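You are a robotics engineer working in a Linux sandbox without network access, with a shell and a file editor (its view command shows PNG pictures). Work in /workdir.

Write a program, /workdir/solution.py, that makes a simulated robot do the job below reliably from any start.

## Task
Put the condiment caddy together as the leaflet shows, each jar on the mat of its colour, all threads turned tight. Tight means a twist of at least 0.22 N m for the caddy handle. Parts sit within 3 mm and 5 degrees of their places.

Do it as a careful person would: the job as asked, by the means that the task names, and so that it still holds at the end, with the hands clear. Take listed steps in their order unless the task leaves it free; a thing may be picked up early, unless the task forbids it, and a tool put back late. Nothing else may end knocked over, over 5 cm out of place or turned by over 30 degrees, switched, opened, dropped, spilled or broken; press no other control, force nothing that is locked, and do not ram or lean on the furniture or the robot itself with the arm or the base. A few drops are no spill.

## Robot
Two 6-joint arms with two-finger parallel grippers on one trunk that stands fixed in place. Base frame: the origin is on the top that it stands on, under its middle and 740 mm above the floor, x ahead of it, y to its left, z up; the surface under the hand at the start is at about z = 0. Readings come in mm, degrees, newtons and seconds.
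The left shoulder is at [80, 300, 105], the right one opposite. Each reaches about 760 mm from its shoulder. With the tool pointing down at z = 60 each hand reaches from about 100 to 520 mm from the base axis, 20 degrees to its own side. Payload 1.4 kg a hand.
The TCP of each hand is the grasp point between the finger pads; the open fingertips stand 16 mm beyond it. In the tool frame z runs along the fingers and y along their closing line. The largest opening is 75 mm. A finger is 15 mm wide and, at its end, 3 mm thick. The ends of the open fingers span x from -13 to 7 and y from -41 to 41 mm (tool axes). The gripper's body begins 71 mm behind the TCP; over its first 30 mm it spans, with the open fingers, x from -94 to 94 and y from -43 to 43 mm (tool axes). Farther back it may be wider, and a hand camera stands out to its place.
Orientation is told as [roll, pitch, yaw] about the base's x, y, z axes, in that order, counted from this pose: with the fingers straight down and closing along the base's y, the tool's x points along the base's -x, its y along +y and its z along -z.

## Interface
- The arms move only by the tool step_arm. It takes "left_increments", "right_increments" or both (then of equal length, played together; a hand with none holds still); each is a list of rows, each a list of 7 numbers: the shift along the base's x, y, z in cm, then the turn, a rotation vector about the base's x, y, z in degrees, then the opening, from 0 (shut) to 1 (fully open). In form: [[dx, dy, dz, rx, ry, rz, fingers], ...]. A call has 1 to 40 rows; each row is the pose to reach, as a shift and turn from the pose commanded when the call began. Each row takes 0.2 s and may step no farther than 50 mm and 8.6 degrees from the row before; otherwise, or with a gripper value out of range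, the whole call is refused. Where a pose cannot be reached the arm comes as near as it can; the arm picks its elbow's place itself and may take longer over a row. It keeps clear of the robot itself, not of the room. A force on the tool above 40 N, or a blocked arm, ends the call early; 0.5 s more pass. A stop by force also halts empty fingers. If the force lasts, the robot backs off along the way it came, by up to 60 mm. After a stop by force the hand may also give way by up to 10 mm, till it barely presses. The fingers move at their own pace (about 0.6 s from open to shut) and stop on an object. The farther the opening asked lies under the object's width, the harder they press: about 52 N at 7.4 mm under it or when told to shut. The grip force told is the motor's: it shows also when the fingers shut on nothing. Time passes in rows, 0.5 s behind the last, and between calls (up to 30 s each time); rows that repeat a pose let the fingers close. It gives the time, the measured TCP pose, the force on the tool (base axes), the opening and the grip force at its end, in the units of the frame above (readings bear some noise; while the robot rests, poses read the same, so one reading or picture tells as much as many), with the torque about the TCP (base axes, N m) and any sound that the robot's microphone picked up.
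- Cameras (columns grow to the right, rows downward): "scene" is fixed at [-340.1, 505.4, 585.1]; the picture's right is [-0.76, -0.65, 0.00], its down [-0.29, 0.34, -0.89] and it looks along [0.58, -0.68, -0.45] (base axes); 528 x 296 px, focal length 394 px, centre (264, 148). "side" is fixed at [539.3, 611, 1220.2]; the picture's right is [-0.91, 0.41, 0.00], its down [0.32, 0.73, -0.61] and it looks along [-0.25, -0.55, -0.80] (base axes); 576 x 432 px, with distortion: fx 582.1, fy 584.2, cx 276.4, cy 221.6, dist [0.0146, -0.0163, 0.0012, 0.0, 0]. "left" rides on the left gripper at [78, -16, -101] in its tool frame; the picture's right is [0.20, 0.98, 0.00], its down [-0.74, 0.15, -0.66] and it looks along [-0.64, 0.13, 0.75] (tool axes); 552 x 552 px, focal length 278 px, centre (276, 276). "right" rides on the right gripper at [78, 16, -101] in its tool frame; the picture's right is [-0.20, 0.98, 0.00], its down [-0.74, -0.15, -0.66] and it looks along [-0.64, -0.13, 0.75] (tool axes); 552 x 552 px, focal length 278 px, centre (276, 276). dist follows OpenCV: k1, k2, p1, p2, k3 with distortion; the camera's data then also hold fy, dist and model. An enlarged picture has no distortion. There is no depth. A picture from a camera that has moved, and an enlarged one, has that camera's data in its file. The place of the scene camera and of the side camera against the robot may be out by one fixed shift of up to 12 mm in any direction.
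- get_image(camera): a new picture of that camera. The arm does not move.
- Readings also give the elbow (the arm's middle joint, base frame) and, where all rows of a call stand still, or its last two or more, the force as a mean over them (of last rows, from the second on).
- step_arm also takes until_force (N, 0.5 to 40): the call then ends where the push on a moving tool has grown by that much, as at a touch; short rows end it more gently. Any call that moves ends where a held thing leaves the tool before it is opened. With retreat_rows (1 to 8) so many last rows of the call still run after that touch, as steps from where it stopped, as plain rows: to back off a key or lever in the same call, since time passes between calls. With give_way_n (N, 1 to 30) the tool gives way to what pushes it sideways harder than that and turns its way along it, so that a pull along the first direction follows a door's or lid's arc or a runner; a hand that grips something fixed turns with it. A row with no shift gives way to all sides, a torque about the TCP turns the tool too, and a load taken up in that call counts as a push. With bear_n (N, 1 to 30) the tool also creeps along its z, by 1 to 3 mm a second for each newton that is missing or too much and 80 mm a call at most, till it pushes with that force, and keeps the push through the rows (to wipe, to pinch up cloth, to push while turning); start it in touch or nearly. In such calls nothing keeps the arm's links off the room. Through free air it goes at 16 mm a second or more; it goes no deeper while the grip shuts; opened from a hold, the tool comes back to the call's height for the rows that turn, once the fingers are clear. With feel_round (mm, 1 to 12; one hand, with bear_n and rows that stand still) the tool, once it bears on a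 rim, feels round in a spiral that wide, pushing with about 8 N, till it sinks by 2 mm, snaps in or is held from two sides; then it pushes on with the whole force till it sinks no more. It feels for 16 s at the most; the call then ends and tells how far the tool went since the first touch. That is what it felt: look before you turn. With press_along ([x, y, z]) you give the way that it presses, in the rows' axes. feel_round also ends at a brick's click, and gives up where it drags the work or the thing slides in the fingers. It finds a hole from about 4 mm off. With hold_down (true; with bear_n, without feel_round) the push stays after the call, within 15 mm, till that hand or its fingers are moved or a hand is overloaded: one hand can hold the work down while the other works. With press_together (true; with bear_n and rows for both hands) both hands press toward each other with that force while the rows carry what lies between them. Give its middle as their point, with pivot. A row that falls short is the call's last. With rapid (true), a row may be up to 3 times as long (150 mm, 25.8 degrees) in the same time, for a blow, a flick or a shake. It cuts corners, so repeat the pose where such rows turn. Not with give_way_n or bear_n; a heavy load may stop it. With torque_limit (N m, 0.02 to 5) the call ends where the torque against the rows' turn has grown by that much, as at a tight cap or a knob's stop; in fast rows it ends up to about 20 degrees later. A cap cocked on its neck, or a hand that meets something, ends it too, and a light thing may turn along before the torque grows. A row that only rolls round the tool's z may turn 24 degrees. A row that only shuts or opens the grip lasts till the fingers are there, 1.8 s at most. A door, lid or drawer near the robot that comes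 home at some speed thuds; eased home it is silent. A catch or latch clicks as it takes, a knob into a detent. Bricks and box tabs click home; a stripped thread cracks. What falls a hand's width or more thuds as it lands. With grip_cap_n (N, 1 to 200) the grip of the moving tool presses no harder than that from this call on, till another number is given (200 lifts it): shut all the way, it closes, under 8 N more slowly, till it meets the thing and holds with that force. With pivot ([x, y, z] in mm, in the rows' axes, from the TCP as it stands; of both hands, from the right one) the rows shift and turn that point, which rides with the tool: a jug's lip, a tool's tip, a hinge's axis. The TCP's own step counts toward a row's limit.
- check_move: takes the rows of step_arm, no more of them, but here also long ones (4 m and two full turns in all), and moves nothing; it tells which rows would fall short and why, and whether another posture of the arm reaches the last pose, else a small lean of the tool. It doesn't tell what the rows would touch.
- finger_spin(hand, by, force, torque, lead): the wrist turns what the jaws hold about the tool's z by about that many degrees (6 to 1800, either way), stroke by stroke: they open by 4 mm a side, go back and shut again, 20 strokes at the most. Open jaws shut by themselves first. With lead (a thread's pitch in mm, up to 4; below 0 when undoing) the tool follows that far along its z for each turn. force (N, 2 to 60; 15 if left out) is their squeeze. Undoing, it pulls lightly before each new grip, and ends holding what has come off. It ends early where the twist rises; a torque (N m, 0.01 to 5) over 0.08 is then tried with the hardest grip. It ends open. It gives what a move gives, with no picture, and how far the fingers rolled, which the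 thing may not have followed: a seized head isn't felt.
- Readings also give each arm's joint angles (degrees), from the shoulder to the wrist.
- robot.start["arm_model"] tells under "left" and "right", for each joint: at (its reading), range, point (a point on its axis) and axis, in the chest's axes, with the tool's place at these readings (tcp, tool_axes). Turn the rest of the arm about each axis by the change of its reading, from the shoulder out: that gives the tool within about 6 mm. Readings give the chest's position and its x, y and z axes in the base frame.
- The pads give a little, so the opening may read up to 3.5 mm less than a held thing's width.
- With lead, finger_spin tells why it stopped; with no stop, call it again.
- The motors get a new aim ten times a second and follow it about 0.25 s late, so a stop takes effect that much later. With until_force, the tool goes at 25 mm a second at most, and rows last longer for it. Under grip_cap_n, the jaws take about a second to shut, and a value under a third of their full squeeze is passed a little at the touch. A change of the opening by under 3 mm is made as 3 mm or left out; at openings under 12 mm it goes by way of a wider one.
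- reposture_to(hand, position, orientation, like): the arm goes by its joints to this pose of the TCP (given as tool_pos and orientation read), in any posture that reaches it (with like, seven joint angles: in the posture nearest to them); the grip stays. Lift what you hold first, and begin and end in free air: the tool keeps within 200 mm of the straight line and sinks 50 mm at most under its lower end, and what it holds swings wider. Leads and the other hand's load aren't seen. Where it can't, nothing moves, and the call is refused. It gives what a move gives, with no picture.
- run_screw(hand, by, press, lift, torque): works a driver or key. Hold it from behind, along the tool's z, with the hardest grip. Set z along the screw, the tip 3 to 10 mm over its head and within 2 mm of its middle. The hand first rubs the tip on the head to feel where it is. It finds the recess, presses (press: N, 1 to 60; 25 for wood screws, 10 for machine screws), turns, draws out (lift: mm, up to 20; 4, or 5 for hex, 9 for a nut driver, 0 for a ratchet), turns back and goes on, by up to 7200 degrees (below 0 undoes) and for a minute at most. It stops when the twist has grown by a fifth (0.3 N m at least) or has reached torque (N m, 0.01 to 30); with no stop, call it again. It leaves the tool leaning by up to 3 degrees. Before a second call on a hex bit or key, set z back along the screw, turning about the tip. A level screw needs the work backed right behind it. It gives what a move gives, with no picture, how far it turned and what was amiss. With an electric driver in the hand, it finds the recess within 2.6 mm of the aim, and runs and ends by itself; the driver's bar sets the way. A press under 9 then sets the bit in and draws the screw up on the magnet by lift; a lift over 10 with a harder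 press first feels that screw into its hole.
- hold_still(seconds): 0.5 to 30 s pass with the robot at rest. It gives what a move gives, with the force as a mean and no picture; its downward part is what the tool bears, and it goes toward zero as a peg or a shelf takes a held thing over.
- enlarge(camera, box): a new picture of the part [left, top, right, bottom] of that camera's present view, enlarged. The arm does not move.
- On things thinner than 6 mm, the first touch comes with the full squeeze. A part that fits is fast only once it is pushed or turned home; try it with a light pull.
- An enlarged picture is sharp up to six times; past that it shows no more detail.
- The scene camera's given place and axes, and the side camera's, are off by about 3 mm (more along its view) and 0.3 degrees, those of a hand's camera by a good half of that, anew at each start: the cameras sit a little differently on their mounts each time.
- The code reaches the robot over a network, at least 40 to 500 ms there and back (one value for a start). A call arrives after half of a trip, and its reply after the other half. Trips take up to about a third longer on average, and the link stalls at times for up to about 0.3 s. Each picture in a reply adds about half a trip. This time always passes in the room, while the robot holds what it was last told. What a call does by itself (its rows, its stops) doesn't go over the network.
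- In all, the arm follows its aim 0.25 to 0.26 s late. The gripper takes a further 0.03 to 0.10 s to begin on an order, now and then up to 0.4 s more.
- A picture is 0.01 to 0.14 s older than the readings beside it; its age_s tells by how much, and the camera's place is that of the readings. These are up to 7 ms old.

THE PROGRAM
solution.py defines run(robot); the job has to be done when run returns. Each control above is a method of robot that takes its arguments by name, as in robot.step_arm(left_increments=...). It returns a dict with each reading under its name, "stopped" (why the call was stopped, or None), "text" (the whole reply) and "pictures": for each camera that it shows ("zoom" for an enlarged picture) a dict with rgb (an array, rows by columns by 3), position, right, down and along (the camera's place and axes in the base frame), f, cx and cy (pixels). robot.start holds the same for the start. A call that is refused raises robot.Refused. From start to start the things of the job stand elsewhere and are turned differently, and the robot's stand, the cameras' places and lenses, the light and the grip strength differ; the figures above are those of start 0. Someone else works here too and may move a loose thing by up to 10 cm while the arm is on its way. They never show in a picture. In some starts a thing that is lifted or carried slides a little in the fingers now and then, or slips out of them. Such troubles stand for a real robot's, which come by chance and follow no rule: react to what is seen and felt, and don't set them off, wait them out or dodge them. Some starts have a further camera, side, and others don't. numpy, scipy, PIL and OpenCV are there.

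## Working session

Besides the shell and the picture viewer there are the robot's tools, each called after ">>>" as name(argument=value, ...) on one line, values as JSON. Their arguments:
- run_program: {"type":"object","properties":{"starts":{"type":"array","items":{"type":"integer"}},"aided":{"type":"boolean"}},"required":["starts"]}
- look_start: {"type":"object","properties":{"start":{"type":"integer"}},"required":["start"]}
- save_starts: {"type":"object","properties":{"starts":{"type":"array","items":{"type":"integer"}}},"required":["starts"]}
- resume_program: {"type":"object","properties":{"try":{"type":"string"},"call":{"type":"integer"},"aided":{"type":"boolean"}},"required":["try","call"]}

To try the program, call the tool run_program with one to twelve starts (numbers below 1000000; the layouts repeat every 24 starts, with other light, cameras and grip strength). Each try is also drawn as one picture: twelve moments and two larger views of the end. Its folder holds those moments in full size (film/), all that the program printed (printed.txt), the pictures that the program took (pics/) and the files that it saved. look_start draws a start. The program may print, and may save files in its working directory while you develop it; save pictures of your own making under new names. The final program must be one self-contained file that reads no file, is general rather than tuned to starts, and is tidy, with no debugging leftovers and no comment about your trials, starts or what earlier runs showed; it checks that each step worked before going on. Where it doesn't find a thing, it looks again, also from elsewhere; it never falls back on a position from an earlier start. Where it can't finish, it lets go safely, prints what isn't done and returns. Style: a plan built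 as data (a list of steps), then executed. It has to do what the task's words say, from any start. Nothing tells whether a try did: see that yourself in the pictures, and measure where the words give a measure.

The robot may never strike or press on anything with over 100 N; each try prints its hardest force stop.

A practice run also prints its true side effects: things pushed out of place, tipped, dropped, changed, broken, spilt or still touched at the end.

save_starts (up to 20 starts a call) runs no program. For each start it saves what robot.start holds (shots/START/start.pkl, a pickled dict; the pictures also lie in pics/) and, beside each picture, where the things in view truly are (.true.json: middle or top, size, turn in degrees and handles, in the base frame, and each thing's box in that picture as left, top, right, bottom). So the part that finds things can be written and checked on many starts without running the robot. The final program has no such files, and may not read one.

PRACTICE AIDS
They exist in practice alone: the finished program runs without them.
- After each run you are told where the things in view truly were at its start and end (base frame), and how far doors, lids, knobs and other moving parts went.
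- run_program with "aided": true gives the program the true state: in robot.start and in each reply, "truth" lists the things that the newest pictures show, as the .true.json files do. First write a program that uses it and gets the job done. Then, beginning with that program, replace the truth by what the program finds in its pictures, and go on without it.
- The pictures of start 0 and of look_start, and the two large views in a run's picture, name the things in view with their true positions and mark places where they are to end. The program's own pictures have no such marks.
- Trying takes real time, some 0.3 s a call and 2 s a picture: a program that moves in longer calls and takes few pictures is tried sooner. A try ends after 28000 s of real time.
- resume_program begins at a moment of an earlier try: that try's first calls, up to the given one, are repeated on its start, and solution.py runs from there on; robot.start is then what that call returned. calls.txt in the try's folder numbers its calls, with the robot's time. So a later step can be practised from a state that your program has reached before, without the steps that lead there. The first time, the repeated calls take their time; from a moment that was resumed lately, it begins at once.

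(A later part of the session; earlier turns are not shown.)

```bash
cd /workdir && wc -l src/* && cat src/a_geometry.py src/b_things.py
```

```text
  192 src/a_geometry.py
  176 src/b_things.py
  291 src/c_vision.py
  145 src/d_arm.py
  154 src/e_survey.py
  291 src/f_planning.py
  242 src/g_bench.py
  348 src/h_job.py
 1839 total
"""Assemble the condiment caddy as its leaflet shows.

The hand cameras survey the table, both arms are calibrated on the caddy's base, and then PLAN is
carried out step by step.  Every part is located by fitting its edges in a picture: before it is
taken, while it is held and after it has been put down.  Units are mm, degrees and newtons.
"""
import collections
import contextlib
import functools
import itertools
import math
from dataclasses import dataclass, replace

import cv2
import numpy as np
from scipy import fft
from scipy.optimize import least_squares
from scipy.spatial import ConvexHull

# ---------------------------------------------------------------- poses (4 x 4 matrices)

X, Y, Z = np.eye(3)
FINGERS_DOWN = np.diag([-1.0, 1.0, -1.0, 1.0])


class Trouble(Exception):
    """An action did not work out."""


def shift(x, y=None, z=None):
    x, y, z = x if y is None else (x, y, z)
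    return np.array([[1.0, 0, 0, x], [0, 1.0, 0, y], [0, 0, 1.0, z], [0, 0, 0, 1.0]])


def turn(axis, degrees=1.0):
    """A turn about an axis, by so many degrees times the axis' length."""
    x, y, z = axis.tolist()
    length = math.hypot(x, y, z) or 1e-12
    x, y, z, angle = x / length, y / length, z / length, math.radians(degrees * length)
    c, s, v = math.cos(angle), math.sin(angle), 1 - math.cos(angle)
    return np.array([[c + x * x * v, x * y * v - z * s, x * z * v + y * s, 0.0],
                     [x * y * v + z * s, c + y * y * v, y * z * v - x * s, 0.0],
                     [x * z * v - y * s, y * z * v + x * s, c + z * z * v, 0.0], [0.0, 0.0, 0.0, 1.0]])


def nudge(six):
    """The pose that a shift and a rotation vector describe."""
    T = turn(six[3:])
    T[:3, 3] = six[:3]
    return T


def rotation_vector(R):
    axis = np.array([R[2, 1] - R[1, 2], R[0, 2] - R[2, 0], R[1, 0] - R[0, 1]]) / 2
    sine = np.linalg.norm(axis)
    return axis * math.degrees(math.atan2(sine, (R.trace() - 1) / 2)) / max(sine, 1e-12)


def as_six(T):
    return np.concatenate([T[:3, 3], rotation_vector(T[:3, :3])])


def inverse(T):
    return np.linalg.inv(T)


def carried(T, points):
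    return np.asarray(points, float) @ T[:3, :3].T + T[:3, 3]


def step_between(A, B):
    """Shift and rotation vector, in the base's axes, that lead from pose A to pose B."""
    return np.concatenate([B[:3, 3] - A[:3, 3], rotation_vector(B[:3, :3] @ A[:3, :3].T)])


def stepped(T, six):
    """The pose that a shift and a turn about its own origin, both in the base's axes, make of T."""
    result = turn(six[3:]) @ T
    result[:3, 3] = T[:3, 3] + six[:3]
    return result


def line(A, B, count):
    """Poses on the straight way from A (left out) to B."""
    six = step_between(A, B)
    return [stepped(A, six * k / count) for k in range(1, count + 1)]


def raised(T, height):
    return shift(0, 0, height) @ T


def swung(T, centre, degrees):
    """A pose turned about the upright axis through a point."""
    return shift(centre) @ turn(Z, degrees) @ shift(-centre) @ T


def standing(x, y, z=0.0, yaw=0.0):
    return shift(x, y, z) @ turn(Z, yaw)


def tool_pose(point, yaw, tilt):
    """Tool at a point, its camera looking toward yaw, its fingers tilted forward from straight down."""
    return shift(point) @ turn(Z, yaw) @ turn(Y, -tilt) @ FINGERS_DOWN


def heading(vector):
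    return math.degrees(math.atan2(vector[1], vector[0]))


def lean(T):
    return math.degrees(math.acos(np.clip(T[2, 2], -1, 1)))


def wrapped(angle, period=360):
    return (angle + period / 2) % period - period / 2


def apart(A, B):
    """Level distance between two poses."""
    return math.hypot(*(A[:2, 3] - B[:2, 3]))


def unit(vectors):
    return vectors / np.maximum(np.linalg.norm(vectors, axis=-1, keepdims=True), 1e-9)


# ---------------------------------------------------------------- the arms' build

SIDES = {"left": 1, "right": -1}
SHOULDER_OUT, UPPER_ARM, FOREARM, ELBOW_ZERO, WRIST = 20.0, 264.0, 252.2, 13.76, 73.94
WRIST_TO_TCP = np.array([44.0, 0.0, 166.4])
JOINT_LOW = np.array([-140.0, -70.0, 25.0, -88.0, -88.0, -118.0])
JOINT_HIGH = np.array([140.0, 110.0, 170.0, 88.0, 88.0, 118.0])
FULL_OPENING = 75.0
HOME = np.array([0.0, 25.0, 76.0, 80.0, 0.0, 0.0])


def arm_root(side):
    return np.array([60.0, 300.0 * side, 105.2])


def slack(q):
    """How far the joints are from the ends of their ranges."""
    return np.minimum(q - JOINT_LOW, JOINT_HIGH - q).min()


def forward(side, q):
    """Tool pose for the joints: swing, shoulder, elbow, wrist pitch, wrist yaw, roll."""
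    upper, fore, wrist = np.radians([q[1], q[1] + q[2] - ELBOW_ZERO, q[1] + q[2] + q[3]])
    out = SHOULDER_OUT + UPPER_ARM * math.sin(upper) + FOREARM * math.sin(fore) + WRIST * math.sin(wrist)
    up = UPPER_ARM * math.cos(upper) + FOREARM * math.cos(fore) + WRIST * math.cos(wrist)
    return (shift(arm_root(side)) @ turn(Z, q[0]) @ shift(out, 0, up) @ turn(Y, math.degrees(wrist))
            @ turn(X, q[4]) @ turn(Z, q[5]) @ shift(WRIST_TO_TCP))


def backward(side, T):
    """Joints for a tool pose, or None where the arm is too short."""
    centre = T[:3, 3] - T[:3, :3] @ WRIST_TO_TCP - arm_root(side)
    swing = heading(centre)
    R = turn(Z, -swing)[:3, :3] @ T[:3, :3]
    pitch = math.atan2(R[0, 2], R[2, 2])
    out = math.hypot(centre[0], centre[1]) - SHOULDER_OUT - WRIST * math.sin(pitch)
    up = centre[2] - WRIST * math.cos(pitch)
    cosine = (out ** 2 + up ** 2 - UPPER_ARM ** 2 - FOREARM ** 2) / (2 * UPPER_ARM * FOREARM)
    if abs(cosine) > 1:
        return None
    bend = math.acos(cosine)
    shoulder = math.atan2(out, up) - math.atan2(FOREARM * math.sin(bend), UPPER_ARM + FOREARM * cosine)
    q = np.degrees([0, shoulder, bend, pitch - shoulder - bend, -math.asin(R[1, 2]), math.atan2(R[1, 0], R[1, 1])])
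    return wrapped(q + [swing, 0, ELBOW_ZERO, -ELBOW_ZERO, 0, 0])


# An arm's errors: joint zeros (6), sag per N m (3), shift (3) and tilt (2) of its foot, seat of its camera (6).
ERROR_MEAN = np.r_[0, 0.2, -0.15, 0, 0, 0, 0.04, 0.04, 0.2, 0, 0, -4, 0, -0.6, np.zeros(6)]
ERROR_SPREAD = np.r_[0.5, 0.35, 0.3, 3, 2.5, 3, 0.01, 0.04, 0.07, 15, 10, 5, 0.2, 0.35, 1.2, 1.2, 1.2, 0.15, 0.15, 0.15]


def joint_errors(errors, q):
    """How far the joints truly are from their readings: by their zeros, and by the torque of the arm's weight."""
    wrist = 1.3 * math.sin(math.radians(q[1] + q[2] + q[3]))
    elbow = wrist + 4.8 * math.sin(math.radians(q[1] + q[2] - ELBOW_ZERO))
    shoulder = elbow + 8.1 * math.sin(math.radians(q[1]))
    return errors[:6] + [0, errors[6] * shoulder, errors[7] * elbow, errors[8] * wrist, 0, 0]


def foot_error(side, errors):
    return shift(arm_root(side)) @ nudge(np.r_[errors[9:14], 0]) @ shift(-arm_root(side))


def true_tool(side, errors, q):
    return foot_error(side, errors) @ forward(side, q + joint_errors(errors, q))


# ---------------------------------------------------------------- what the things look like

TABLE, STONE, WOOD, BRASS = (152, 126, 82), (107, 109, 102), (138, 102, 72), (155, 122, 56)
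GOLD, DARK, WHITE, STEEL, GLASS = (190, 166, 98), (42, 33, 24), (220, 218, 207), (130, 127, 120), (120, 112, 100)
WALNUT = (98, 64, 42)
MATS = {"green": ((-44, 44), (104, 174, 72)), "brown": ((44, 44), (155, 103, 62)),
        "red": ((-44, -44), (196, 68, 54)), "white": ((44, -44), WHITE)}
CONTENTS = {"green": (144, 164, 84), "brown": (128, 84, 58), "red": (165, 64, 51), "white": (220, 217, 200)}
SIDE_SOCKETS = [(82, 0), (0, 82), (0, -82), (-82, 0)]
CORNER_SOCKETS = [(82, 82), (82, -82), (-82, 82), (-82, -82)]
RACK_HOLES = [shift(-90 + 42 * k, y, 8) for y in (24, -24) for k in range(4)]
BASE_TOP, ROD_TOP, PLATE_SEAT, PLATE_TOP, RACK_TOP = 22.0, 83.0, 48.0, 7.0, 28.0


class Solid:
    """A convex piece of a thing.  Without a colour it is an obstacle that pictures do not show."""

    def __init__(self, corners, colour=None, bores=()):
        self.corners, self.colour, self.bores = np.array(corners, float), colour, bores
        self.planes = np.unique(ConvexHull(self.corners).equations.round(5), axis=0)
        self.middle = (self.corners.min(0) + self.corners.max(0)) / 2
        self.half = self.corners.max(0) - self.middle
        self.flat = self.half[2] < 0.5
        self.radius = np.linalg.norm(self.corners - self.middle, axis=1).max()

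    def distance(self, points):
        return (points @ self.planes[:, :3].T + self.planes[:, 3]).max(-1)

    def hit(self, eye, rays):
        """How far each ray from the eye goes before it meets the piece."""
        depth = np.full(len(rays), np.inf)
        offset = self.middle - eye
        near = np.flatnonzero(offset @ offset - (rays @ offset) ** 2 < self.radius ** 2)
        rays = rays[near]
        speed = rays @ self.planes[:, :3].T + 1e-12
        reach = -(self.planes[:, :3] @ eye + self.planes[:, 3]) / speed
        enter = np.where(speed < 0, reach, 0).max(1)
        leave = np.where(speed > 0, reach, 1e5).min(1)
        met = enter < leave
        for x, y, radius in self.bores:
            ends = eye[:2] + rays[:, :2] * np.array([enter, leave])[..., None]
            met &= np.linalg.norm(ends - (x, y), axis=-1).max(0) > radius
        depth[near[met]] = enter[met]
        return depth


def circle(radius, z, at=(0, 0), count=32):
    angles = np.arange(count) * 2 * math.pi / count
    return np.c_[at[0] + radius * np.cos(angles), at[1] + radius * np.sin(angles), np.full(count, z)]


def lathe(colour, *profile, at=(0, 0)):
    """A round piece, given by (radius, height) pairs."""
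    return Solid(np.concatenate([circle(radius, z, at) for radius, z in profile]), colour)


def spot(colour, radius, z, at):
    return lathe(colour, (radius, z - 0.1), (radius, z), at=at)


def block(colour, xs, ys, zs, bores=()):
    return Solid(list(itertools.product(xs, ys, zs)), colour, bores)


def capsule(start, end, radius):
    ball = radius * 1.1 * unit(np.array([p for p in itertools.product((-1, 0, 1), repeat=3) if any(p)]))
    return Solid(np.r_[ball + start, ball + end])


ROUND = 15


def turned(span, step, rest=np.eye(4)):
    return [turn(Z, yaw) @ rest for yaw in range(0, span, step)]


def fallen(middle, height, angle=90.0):
    """The pose of a thing that has toppled by an angle, with a point of its axis at a height over the origin."""
    return shift(0, 0, height) @ turn(Y, angle) @ shift(0, 0, -middle)


@dataclass(eq=False)
class Kind:
    """A sort of thing."""
    name: str
    solids: list
    rests: dict         # the poses in which it can rest on the table, by the height at which they show best
    grip: float = 0.0   # how far down on it the fingertips reach
    width: float = 0.0  # how wide it is there
    spin: int = ROUND   # a turn by this angle about its axis changes nothing
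    faces: tuple = (0,)  # the yaws from which it sits well in the fingers
    faint: float = 0.3  # a close picture that fits no better than this does not show it
    waists: tuple = ()  # where along its axis it can be gripped when it lies, and its width there; the best first
    on_side: list = None  # its pieces when it lies, if it looks different then


UPRIGHT = [np.eye(4)]
BASE = Kind("base", [
    block(STONE, (-100, 100), (-100, 100), (0, BASE_TOP)),
    *[spot(colour, 29.1, BASE_TOP + 0.3, at) for at, colour in MATS.values()],
    *[spot(GOLD, 9.6, BASE_TOP + 0.2, at) for at in SIDE_SOCKETS + CORNER_SOCKETS],
    *[spot(DARK, 6.45, BASE_TOP + 0.3, at) for at in SIDE_SOCKETS + CORNER_SOCKETS],
    lathe(BRASS, (4, BASE_TOP), (4, ROD_TOP))], {BASE_TOP: turned(360, 10)}, spin=360, faint=0.5)
PLATE = Kind("ring plate", [
    block(WOOD, (-94.3, 94.3), (-94.3, 94.3), (0, PLATE_TOP),
          [(*at, 27.45) for at, _ in MATS.values()] + [(*at, 6.5) for at in SIDE_SOCKETS + CORNER_SOCKETS]),
    lathe(GOLD, (11.5, PLATE_TOP), (11.5, 23)), spot(DARK, 5, 23.1, (0, 0))],
    {PLATE_TOP: turned(90, 6)}, 9, 23, 90, (0, 22.5, 45, 67.5), 0.4)
RACK = Kind("rack", [
    block(WOOD, (-112, 112), (-42, 42), (0, RACK_TOP)), spot(DARK, 13, RACK_TOP + 0.1, (88, 0)),
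    *[spot(DARK, 7, RACK_TOP + 0.1, hole[:2, 3]) for hole in RACK_HOLES]], {RACK_TOP: turned(360, 6)}, spin=360)
LEAFLET = Kind("leaflet", [Solid([(x, y, z) for y in (-210, 210) for x, z in ((-100, 0), (0, 280), (100, 0))], WHITE)],
               {0: turned(78, 6, turn(Z, -36))}, spin=180)
PILLAR = Kind("pillar", [
    lathe(BRASS, (3.5, 0), (5, 2.5), (5, 9)), lathe(BRASS, (9, 9), (9, 35)), lathe(BRASS, (5, 35), (5, 41.5), (3.5, 44))],
    {20: UPRIGHT, 10: turned(180, 15, fallen(22, 9))}, 15, 18, faint=0.58, waists=((27, 18), (32, 18)))
LID = Kind("lid", [
    lathe(None, (18, 0), (26.5, 6.5), (26.5, 8.7)), lathe(WHITE, (26.5, 8.7), (8, 14)),
    lathe(WOOD, (6, 14), (8, 17), (8, 28), (6, 30))],
    {12: UPRIGHT, 19: turned(360, 30, fallen(8.7, 19, 134))}, 16, 16, faint=0.45, waists=((7.5, 53),))
JARS = {name: Kind(name + " jar", [lathe(GLASS, (26.2, 0.7), (26.2, 22)), lathe(colour, (23.3, 22), (23.3, 54)),
                                   lathe(None, (26, 0), (26, 70))],
                   {50: UPRIGHT, 30: turned(360, 15, fallen(35, 26))}, 43, 52, waists=((55, 52), (35, 52), (15, 52)),
                   on_side=[lathe(colour, (23.3, 4), (23.3, 54)), lathe(None, (26, 0), (26, 70))])
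        for name, colour in CONTENTS.items()}
HANDLE = Kind("handle", [
    lathe(BRASS, (11.5, 0), (11.5, 18), (6, 26)), lathe(BRASS, (6, 26), (6, 88)),
    lathe(WOOD, (14, 88), (17, 91), (17, 111), (14, 114))],
    {14: turned(360, 10, fallen(57, 14.9, 86.6)), 110: UPRIGHT}, 88, 34, waists=((100, 34), (57, 12), (10, 23)))
SPOON = Kind("spoon", [
    lathe(WALNUT, (3.5, 0), (5, 2), (5, 83), (3.5, 85)),
    Solid([(10.8 * x, y, 105 + 15.5 * z) for size, y in ((1, -1), (0.85, 2), (0.5, 4.5)) for x, z, _ in circle(size, 0, count=20)],
          STEEL)], {5: turned(360, 10, fallen(60, 5) @ turn(Z, 90))}, 88, 22, 360, (90, 270),
    waists=((100, 22), (70, 10), (40, 10), (12, 10)))
TRUNK = Kind("trunk", [lathe(None, (52, 0), (50, 110)), capsule((0, 0, 100), (-100, 0, 700), 30),
                       *[block(None, (24, 100), (y - 102, y + 102), (0, 12)) for y in (-300, 300)]], {})
FOOT = Kind("arm's foot", [lathe(None, (48, -105), (48, 35))], {})


@dataclass(eq=False)
class Thing:
    kind: Kind
    pose: np.ndarray

    def pieces(self):
        solids = self.kind.on_side if self.kind.on_side and not self.upright() else self.kind.solids
        return [(self.pose, solid) for solid in solids]

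    def corners(self):
        return carried(self.pose, np.concatenate([solid.corners for solid in self.kind.solids]))

    def middle(self):
        return (self.corners().min(0) + self.corners().max(0)) / 2

    def underside(self):
        return self.corners()[:, 2].min()

    def upright(self):
        return lean(self.pose) < 45


FEET = {side: Thing(FOOT, shift(arm_root(side))) for side in SIDES.values()}
BODY = [Thing(TRUNK, np.eye(4)), *FEET.values()]


@functools.lru_cache(None)
def hand_solids(width, side):
    """Fingers, palm, wrist and camera, in the tool's frame."""
    section = [(16, -5, 7, 3), (-9, -25, 7, 10), (-35, -45, 8, 17), (-54, -95, 7, 23)]
    fingers = [Solid([(x, sign * (width / 2 + y), z) for z, back, front, thick in pair
                      for x in (back, front) for y in (0, thick)])
               for sign in (-1, 1) for pair in zip(section, section[1:])]
    return (*fingers, block(None, (-92, 0), (-44, 44), (-86, -58)), lathe(None, (30, -170), (30, -86), at=(-44, 0)),
            block(None, (64, 100), (-16 * side - 16, -16 * side + 16), (-130, -98)))
```

```bash
cd /workdir && cat src/c_vision.py
```

```text
# ---------------------------------------------------------------- pictures

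def tone(rgb):
    """Brightness (played down) and two colour ratios, which shadows leave alone."""
    red, green, blue = np.moveaxis(np.log(np.asarray(rgb, np.float32) + 5), -1, 0)
    return np.stack([0.25 * green, 1.5 * (red - green), green - blue], -1)


def evened(tones):
    """Take the light's strength and cast out of a picture, going by the bare table in it."""
    small = cv2.resize(tones, None, fx=0.125, fy=0.125, interpolation=cv2.INTER_AREA) - tone(TABLE)
    weights = np.exp(-np.square(small[..., 1:] / 0.1).sum(-1, keepdims=True))
    sums = np.dstack([small * weights, weights])
    sums = cv2.GaussianBlur(sums, (0, 0), 3) + 0.03 * sums.mean((0, 1))
    return tones - cv2.resize(sums[..., :3] / (sums[..., 3:] + 1e-4), tones.shape[1::-1])


def sample(image, pixels):
    """An image's values at a table of (column, row) places."""
    return cv2.remap(image, (pixels - 0.5).astype(np.float32), None, cv2.INTER_LINEAR, borderMode=cv2.BORDER_REPLICATE)


def trace(pieces, eye, rays):
    """For each ray the number of the first piece that it meets (-1: none), and how far off that is."""
    first, depth = np.full(len(rays), -1), np.full(len(rays), np.inf)
    for number, (pose, solid) in enumerate(pieces):
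        met = solid.hit((eye - pose[:3, 3]) @ pose[:3, :3], rays @ pose[:3, :3])
        first[met < depth] = number
        depth = np.minimum(depth, met)
    return first, depth


@dataclass
class Outline:
    """Points on a thing's edges (in its frame), their outward directions in a picture and the change of tone there."""
    points: np.ndarray
    normals: np.ndarray
    contrast: np.ndarray
    owners: np.ndarray
    share: float


class View:
    """A hand camera's picture, with the posture that it was taken in."""

    def __init__(self, arm, picture):
        self.arm, self.q = arm, arm.q
        axes, _, mirror = np.linalg.svd(np.array([picture["right"], picture["down"], picture["along"]], float).T)
        given = shift(picture["position"])
        given[:3, :3] = axes @ mirror
        self.mount = inverse(arm.reading) @ given
        self.focal, self.centre = picture["f"], np.array([picture["cx"], picture["cy"]])
        self.rgb = cv2.GaussianBlur(np.ascontiguousarray(picture["rgb"], np.uint8), (0, 0), 0.6)
        self.tone = evened(tone(cv2.GaussianBlur(self.rgb.astype(np.float32), (0, 0), 0.7)))
        self.clear = np.zeros(self.rgb.shape[:2], np.uint8)
        self.clear[4:-4, 4:-4] = 1
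        self.camera = self.mount
        for solid in hand_solids(round(arm.width), arm.side)[:-1]:
            hull = cv2.convexHull(self.pixels(solid.corners).astype(np.int32))
            cv2.fillConvexPoly(self.clear, hull, 0)
            cv2.polylines(self.clear, [hull], True, 0, 7)
        self.camera = self.camera_with(arm.errors)

    def camera_with(self, errors):
        return true_tool(self.arm.side, errors, self.q) @ self.mount @ nudge(errors[14:])

    def local(self, points):
        return (points - self.camera[:3, 3]) @ self.camera[:3, :3]

    def pixels(self, points):
        local = self.local(points)
        return self.centre + self.focal * local[..., :2] / np.maximum(local[..., 2:], 20)

    def rays(self, pixels):
        return unit(np.c_[(pixels - self.centre) / self.focal, np.ones(len(pixels))]) @ self.camera[:3, :3].T

    def shows(self, points):
        return (sample(self.clear, self.pixels(points)[None])[0] > 0) & (self.local(points)[:, 2] > 20)

    def outline(self, thing, others=(), spacing=3.0):
        """The edges of a thing that this picture should show."""
        pieces = [piece for each in (thing, *others) for piece in each.pieces() if piece[1].colour]
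        points, normals, owners = [], [], []
        for number, solid in enumerate(solid for _, solid in thing.pieces() if solid.colour):
            flat = self.pixels(carried(thing.pose, solid.corners)).astype(np.float32)
            loops = [(solid.corners[cv2.convexHull(flat, returnPoints=False)[:, 0]], 1)]
            loops += [(circle(radius, z, at), -1) for *at, radius in solid.bores for z in solid.corners[[0, -1], 2]]
            for loop, outward in loops:
                loop = np.r_[loop, loop[:1]]
                flat = self.pixels(carried(thing.pose, loop))
                runs = np.diff(flat, axis=0)
                way = np.r_[0, np.cumsum(np.linalg.norm(runs, axis=1) + 1e-6)]
                count = int(np.clip(way[-1] / spacing, 8, 100))
                marks = (np.arange(count) + 0.5) * way[-1] / count
                outward *= np.sign(cv2.contourArea(flat.astype(np.float32), True))
                points.append(np.array([np.interp(marks, way, column) for column in loop.T]).T)
                normals.append(unit(runs[np.searchsorted(way, marks) - 1])[:, ::-1] * (outward, -outward))
                owners += [number] * count
        points, normals = np.concatenate(points), np.concatenate(normals)
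        places = carried(thing.pose, points)
        pixels, eye = self.pixels(places), self.camera[:3, 3]
        inner, _ = trace(pieces, eye, self.rays(pixels - 0.7 * normals))
        outer, depth = trace(pieces, eye, self.rays(pixels + 1.5 * normals))
        tones = tone([solid.colour for _, solid in pieces] + [TABLE])
        contrast = tones[inner] - tones[outer]
        kept = ((inner == owners) & (depth > np.linalg.norm(places - eye, axis=1) - 5)
                & (np.linalg.norm(contrast, axis=1) > 0.12))
        shown = kept & self.shows(places)
        return Outline(points[shown], normals[shown], contrast[shown], inner[shown], shown.sum() / max(kept.sum(), 1))

    def response(self, outline, pixels, reach=1.5):
        """How well the change of tone at these places (..., point, 2) agrees with an outline's, from 0 to 1."""
        change = sample(self.tone, pixels - reach * outline.normals) - sample(self.tone, pixels + reach * outline.normals)
        along = (change * unit(outline.contrast)).sum(-1)
        return along / (np.abs(along) + 0.35 * np.linalg.norm(outline.contrast, axis=1))

    def edges(self, outline, pose, reach):
        """The edge nearest each point of an outline: where it is, and how clearly it shows."""
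        pixels = self.pixels(carried(pose, outline.points))
        offsets = np.arange(-reach, reach + 0.1, 0.5)
        response = self.response(outline, pixels + offsets[:, None, None] * outline.normals)
        best = np.argmax(response * (1 - 0.25 * (offsets[:, None] / reach) ** 2), axis=0)
        pixels = pixels + offsets[best, None] * outline.normals
        offsets = np.arange(-2, 2.1, 0.5)
        profile = sample(self.rgb, pixels + offsets[:, None, None] * outline.normals).astype(float)
        slope = np.maximum((np.diff(profile, axis=0) * unit(profile[-1] - profile[0])).sum(-1), 1e-3) ** 2
        pixels = pixels + ((offsets[1:] - 0.25) @ slope / slope.sum(0))[:, None] * outline.normals
        return pixels, np.clip((response.max(0) - 0.2) / 0.3, 0, 1)


# ---------------------------------------------------------------- fitting a thing to pictures

ON_TABLE = np.array([20, 20, 1.0, 0.3, 0.3, 10])
ASKEW = np.array([20, 20, 8, 12, 12, 10])
ANYHOW = np.array([40, 40, 40, 6, 6, 10])
EDGE_ERROR, SWELL = 1.5, 0.7
FREEDOMS = ("x", "y", "z", "roll", "pitch", "yaw")


@dataclass
class Fit:
    pose: np.ndarray
    quality: float
    information: np.ndarray


def fit(views, thing, others=(), spread=ON_TABLE, reaches=(5, 3, 2), frame=None):
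    """Move a thing's model onto its edges.  It may differ by about `spread` from its pose, in the axes of `frame`.

    All edges together may lie about SWELL pixels outside the outline without that moving the model.
    """
    frame = shift(thing.pose[:3, 3]) if frame is None else frame
    pose = thing.pose
    prior = np.diag(1.0 / np.square(spread))
    if thing.kind.spin == ROUND:
        axis = pose[:3, 2] @ frame[:3, :3]
        prior[3:, 3:] += 100 * np.outer(axis, axis)
    swell = 0.0
    for reach in reaches:
        found = []
        for view in views:
            outline = view.outline(Thing(thing.kind, pose), others)
            if len(outline.points) >= 8:
                found.append((view, outline, *view.edges(outline, pose, reach)))
        if not found:
            return Fit(thing.pose, 0.0, prior)
        clearness = np.concatenate([each[3] for each in found])
        for scale in np.array([1, 0.7, 0.5, 0.4]) * reach:
            misses, slopes = map(np.concatenate, zip(*(edge_misses(*each[:3], pose, frame) for each in found)))
            weights = clearness / (1 + ((misses - swell) / scale) ** 2) ** 2 / EDGE_ERROR ** 2
            shares = weights / (weights.sum() + SWELL ** -2)
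            weighted = (slopes - shares @ slopes) * weights[:, None]
            information = weighted.T @ slopes + prior
            moved = as_six(inverse(frame) @ pose @ inverse(thing.pose) @ frame)
            step = np.linalg.solve(information, misses @ weighted - prior @ moved)
            swell = np.clip(shares @ (misses - slopes @ step), -SWELL, SWELL)
            pose = frame @ nudge(moved + step) @ inverse(frame) @ thing.pose
    return Fit(pose, float(np.mean(clearness * (np.abs(misses - swell) < 1.3))), information)


def edge_misses(view, outline, edges, pose, frame):
    """How far (px) the edges lie outside the outline, and how the outline follows a shift and turn in a frame."""
    places = carried(pose, outline.points)
    local = view.local(places)
    outward = np.c_[outline.normals, -(outline.normals * local[:, :2]).sum(1) / local[:, 2]]
    outward = view.focal * outward / local[:, 2:] @ view.camera[:3, :3].T @ frame[:3, :3]
    levers = carried(inverse(frame), places)
    return (((edges - view.pixels(places)) * outline.normals).sum(1),
            np.c_[outward, np.radians(np.cross(levers, outward))])


def moves_over(**spans):
    """All shifts and turns that some values for x, y, z, roll, pitch and yaw make up."""
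    return np.array(list(itertools.product(*(spans.get(name, [0]) for name in FREEDOMS))), float)


def scan(views, thing, others, frame, moves, reach=1.5):
    """How well a thing's outline agrees with pictures at best, and at which pose, among shifts and turns in a frame."""
    poses = frame @ np.array([nudge(move) for move in moves]) @ inverse(frame) @ thing.pose
    agreement = -3e-3 * np.linalg.norm(moves, axis=1)
    for view in views:
        outline = view.outline(thing, others, 4.0)
        if len(outline.points):
            places = outline.points @ poses[:, :3, :3].transpose(0, 2, 1) + poses[:, None, :3, 3]
            agreement += view.response(outline, view.pixels(places), reach).mean(1) / len(views)
    return agreement.max(), poses[agreement.argmax()]


def refit(view, thing, others, spread, frame, scans):
    """Fit a thing where it is thought to be, or farther off if one of some scans clearly shows it better there."""
    best = fit([view], thing, others, spread, (3, 2), frame)
    for spans in scans:
        if best.quality < 0.85:
            _, guess = scan([view], Thing(thing.kind, best.pose), others, frame, moves_over(**spans))
            far = fit([view], Thing(thing.kind, guess), others, spread, (3, 2), frame)
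            best = far if far.quality > best.quality + 0.12 else best
    return best


# ---------------------------------------------------------------- searching the table

TABLE_AREA = np.array([[-20.0, -860.0], [700.0, 860.0]])


def plan_view(views, level, cell, known):
    """The tones that the pictures show on a level plane, with the known things taken out; NaN where none shows it."""
    above = [carried(pose, solid.corners) for thing in known for pose, solid in thing.pieces()]
    above = [np.maximum(corners, (-np.inf, -np.inf, level)) for corners in above if corners[:, 2].max() > level - 2]
    xs, ys = (np.arange(low, high, cell) for low, high in TABLE_AREA.T)
    places = np.stack(np.meshgrid(xs, ys, [level], indexing="ij"), -1)[:, :, 0]
    layers = []
    for view in views:
        pixels, clear = view.pixels(places), view.clear.copy()
        for corners in above:
            if view.local(corners)[:, 2].max() > 20:
                cv2.fillConvexPoly(clear, cv2.convexHull(view.pixels(corners).astype(np.int32)), 0)
        steep = unit(view.camera[:3, 3] - places)[..., 2] > 0.55
        shown = (sample(clear, pixels) > 0) & steep & (view.local(places)[..., 2] > 20)
        layers.append(np.where(shown[..., None], sample(view.tone, pixels), np.nan))
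    layers = np.sort(layers, axis=0)
    count = np.isfinite(layers).sum(0, keepdims=True)
    plan = (np.take_along_axis(layers, (count - 1) // 2, 0) + np.take_along_axis(layers, count // 2, 0))[0] / 2
    for corners in above:
        cells = ((corners[:, :2] - TABLE_AREA[0]) / cell).round().astype(np.int32)
        cv2.fillConvexPoly(plan, cv2.convexHull(cells[:, ::-1]), tone(TABLE).tolist())
    return plan


@functools.lru_cache(None)
def stencils(kind, level, cell):
    """For each resting pose of a kind: where its colours, and the table around it, lie as seen from above."""
    size = max(np.linalg.norm(carried(kind.rests[level][0], solid.corners)[:, :2], axis=1).max() for solid in kind.solids)
    ticks = np.arange(-(size // cell) - 5, size // cell + 6) * cell
    rays = unit(np.array([(x, y, -2e4) for x in ticks for y in ticks]))
    result = []
    for rest in kind.rests[level]:
        pieces = [piece for piece in Thing(kind, rest).pieces() if piece[1].colour]
        first = trace(pieces, 2e4 * Z, rays)[0].reshape(len(ticks), -1)
        masks = {TABLE: cv2.dilate(np.float32(first >= 0), np.ones((9, 9))) * (first < 0)}
        for number, (_, solid) in enumerate(pieces):
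            masks[solid.colour] = masks.get(solid.colour, 0) + np.float32(first == number)
        masks = {colour: mask / math.sqrt(mask.sum()) for colour, mask in masks.items() if mask.sum() >= 6}
        total = sum(mask.sum() for mask in masks.values())
        result.append({colour: mask / total for colour, mask in masks.items()})
    return result


def sightings(views, kind, level, known, count, floor=0.0):
    """The likeliest poses of a kind of thing on a floor, as seen from above, each with its likeness."""
    cell = 6.0 if kind in (BASE, LEAFLET) else 3.0
    plan = plan_view(views, floor + level, cell, known)
    margin = len(stencils(kind, level, cell)[0][TABLE]) // 2
    size = [fft.next_fast_len(length + margin, True) for length in plan.shape[:2]]
    likeness = {}
    for colour in set().union(*stencils(kind, level, cell)) - {TABLE}:
        misfit = np.square(plan - tone(colour)).sum(-1) / max(np.square(tone(colour) - tone(TABLE)).sum(), 0.06)
        likeness[colour] = np.clip(1 - misfit, 0, 1)
    likeness[TABLE] = 0.6 * (1 - np.max(list(likeness.values()), axis=0))
    spectra = {colour: fft.rfft2(np.nan_to_num(each, nan=0.2), size) for colour, each in likeness.items()}
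    scores = np.array([fft.irfft2(sum(spectra[colour] * fft.rfft2(mask[::-1, ::-1], size) for colour, mask in masks.items()),
                                  size)[margin:, margin:] for masks in stencils(kind, level, cell)])
    best, found = scores.max(0), []
    spacing = max(24, 0.5 * margin * cell)
    for _ in range(count):
        row, column = np.unravel_index(best.argmax(), best.shape)
        x, y = TABLE_AREA[0] + cell * np.array([row, column])
        found.append((best[row, column], shift(x, y, floor) @ kind.rests[level][scores[:, row, column].argmax()]))
        cv2.circle(best, (int(column), int(row)), int(spacing / cell), 0, -1)
    return found
```

```bash
cd /workdir && cat src/e_survey.py
```

```text
# ---------------------------------------------------------------- calibration

def base_in(view, guess=None):
    """The base as a single picture shows it, or None.  Without a guess the whole picture is searched."""
    if guess is None:
        likeness, guess = sightings([view], BASE, BASE_TOP, [], 1)[0]
        if likeness < 0.42:
            return None
    frame = guess @ shift(0, 0, BASE_TOP)
    result = fit([view], Thing(BASE, guess), spread=ANYHOW, reaches=(12, 8, 5, 3, 2), frame=frame)
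    shown = view.outline(Thing(BASE, result.pose)).share
    return result if result.quality > 0.6 and shown > 0.35 else None


def calibrate(arms, records):
    """Choose the arms' errors so that all pictures put the base in one place, and return that place.

    A record is a view, the base's top as its camera sees it, and the weights of that measurement.
    """
    count = len(ERROR_MEAN)

    def errors_of(arm, values):
        return ERROR_MEAN + ERROR_SPREAD * values[count * arms.index(arm):][:count]

    def misses(values):
        top = inverse(standing(*values[-3:-1], BASE_TOP, values[-1]))
        seen = [weights @ as_six(top @ view.camera_with(errors_of(view.arm, values)) @ relative)
                for view, relative, weights in records]
        at_home = [step_between(forward(arm.side, HOME), true_tool(arm.side, errors_of(arm, values), HOME))[:3] / 4
                   for arm in arms]
        return np.r_[values[:-3], np.ravel(at_home), np.ravel([six / (1 + six @ six / 30) ** 0.25 for six in seen])]

    first = records[0][0].camera @ records[0][1]
    start = np.r_[np.ravel([(arm.errors - ERROR_MEAN) / ERROR_SPREAD for arm in arms]), first[:2, 3], heading(first[:, 0])]
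    values = least_squares(misses, start, method="lm", ftol=1e-5).x
    for arm in arms:
        arm.errors = errors_of(arm, values)
    return standing(*values[-3:-1], 0, values[-1])


def base_record(view, result):
    scatter = np.linalg.inv(result.information) / 9 + np.diag([0.4, 0.4, 0.4, 0.1, 0.1, 0.1]) ** 2
    return (view, inverse(view.camera) @ result.pose @ shift(0, 0, BASE_TOP),
            np.linalg.inv(np.linalg.cholesky(scatter)))


# ---------------------------------------------------------------- finding the parts

SCATTER = np.r_[np.zeros((1, 6)), np.random.default_rng(0).normal(size=(1200, 6)) * [12, 12, 10, 14, 14, 14]]


def best_views(views, thing, others, count):
    """The pictures that show a thing best."""
    corners = thing.corners()[::3]
    worth = [view.shows(corners).mean() ** 2 / np.linalg.norm(view.local(corners.mean(0))) for view in views]
    ranked = [views[k] for k in np.argsort(worth)[::-1][:count + 2] if worth[k] > 0]
    return [view for view in ranked if len(view.outline(thing, others).points) >= 12][:count]


def in_hole(thing):
    return thing.kind is SPOON and lean(thing.pose) < 12


def leeway(thing):
    """By about how much a thing at rest may differ from the pose that it is thought to have."""
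    return np.array([1, 1, 0.3, 1.5, 1.5, 0.3]) if in_hole(thing) else ON_TABLE


def overlapping(thing, others):
    """Whether a thing would be where another one is; sockets and holes do not count."""
    def inside(a, b):
        points = np.concatenate([(solid.corners * 0.8 + solid.middle * 0.2)[::3] for solid in a.kind.solids]
                                + [[solid.middle for solid in a.kind.solids]])
        points = carried(inverse(b.pose) @ a.pose, points)
        return any(solid.distance(points).min() < -0.5 for solid in b.kind.solids)

    def lodged(a):
        return in_hole(a) or a.upright() and a.pose[2, 3] > 6

    return any(inside(thing, other) or inside(other, thing) for other in others
               if other.kind is thing.kind or not (lodged(thing) or lodged(other)))


def plausible(thing, others):
    """Whether a thing could rest there: on the table or on something, and inside nothing."""
    if thing.underside() < -5 or overlapping(thing, others):
        return False
    return thing.underside() < 5 or Obstacles(others).distance(carried(thing.pose, skin_of(tuple(thing.kind.solids)))) < 5


def homed_in(views, thing, others):
    """The best pose round a thing's, however it leans and points, picked from ever closer scatters of poses."""
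    angles = (0,) if thing.upright() else range(0, 360, 45 if thing.kind in (LID, *JARS.values()) else 180)
    trials = [Thing(thing.kind, swung(thing.pose, thing.middle(), angle)) for angle in angles]
    for size, reach in ((1, 3.5), (0.7, 3), (0.4, 2.5), (0.2, 2)):
        scans = [scan(views, each, others, shift(each.middle()), size * SCATTER, reach) for each in trials]
        trials = [Thing(thing.kind, max(scans, key=lambda pair: pair[0])[1])]
    return fit(views, trials[0], others, ASKEW, frame=shift(trials[0].middle())).pose


def evidence(views, thing, others):
    """How clearly pictures show a thing, from 0 to 0.8.  Each of its colours has to show; what is hidden counts against it."""
    colours = [solid.colour for _, solid in thing.pieces() if solid.colour]
    shown, expected = collections.Counter(), collections.Counter()
    for view in views:
        seen = Thing(thing.kind, fit([view], thing, others, np.minimum(leeway(thing), 1.5), (3, 2)).pose)
        outline = view.outline(seen, others)
        for owner in view.outline(seen).owners:
            expected[colours[owner]] += 0.25
        if len(outline.points):
            edges, clearness = view.edges(outline, seen.pose, 2)
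            near = np.linalg.norm(edges - view.pixels(carried(seen.pose, outline.points)), axis=1) < 1.6
            for owner, mark in zip(outline.owners, clearness * near):
                shown[colours[owner]] += mark
                expected[colours[owner]] += 1
    shares = [(shown[colour] + 0.5) / (count + 2) for colour, count in expected.items() if colour != GLASS]
    return float(np.prod(shares) ** (1 / len(shares))) if shares else 0.0


def mouth_first(views, jar):
    """A lying jar's contents look the same from both ends; its mouth is where the empty glass glints."""
    def glint(pose):
        glass = carried(pose, np.concatenate([circle(25, z, count=48) for z in range(60, 72, 2)]))
        marks = []
        for view in views:
            free = view.shows(glass) & (trace(jar.pieces()[:1], view.camera[:3, 3], unit(glass - view.camera[:3, 3]))[0] < 0)
            marks += list(np.abs(sample(cv2.Laplacian(view.tone[..., 0], cv2.CV_32F), view.pixels(glass)[None]))[0, free])
        return np.mean(marks or [0])

    return max(jar.pose, jar.pose @ shift(0, 0, 58) @ turn(X, 180), key=glint)


def examined(views, guess, others, askew):
    """A mark for a guess, and the thing as it fits the pictures: in the guessed attitude or, if askew, in any."""
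    kind, views = guess.kind, best_views(views, guess, others, 5)
    poses = [fit(views, guess, others, leeway(guess), (40, 20, 10, 5, 3) if kind is LEAFLET else (6, 4, 3, 2)).pose]
    if askew and len(views) > 1 and not in_hole(guess):
        poses.append(homed_in(views, guess, others))
    best = (0.0, guess)
    for thing in (Thing(kind, pose) for pose in poses):
        if kind.on_side and not thing.upright():
            thing.pose = mouth_first(views, thing)
        mark = evidence(views, thing, others) * len(views) / (len(views) + 0.3) if plausible(thing, others) else 0
        best = (mark, thing) if mark > best[0] * 1.1 else best
    return best


def candidates(views, kind, known, guesses, askew=False):
    """Where the pictures may show a kind of thing, best first, each place with its mark."""
    guesses = [Thing(kind, pose) for likeness, pose in guesses if likeness > 0.3]
    return sorted((examined(views, guess, known, askew) for guess in guesses if not overlapping(guess, known)),
                  key=lambda pair: -pair[0])
```

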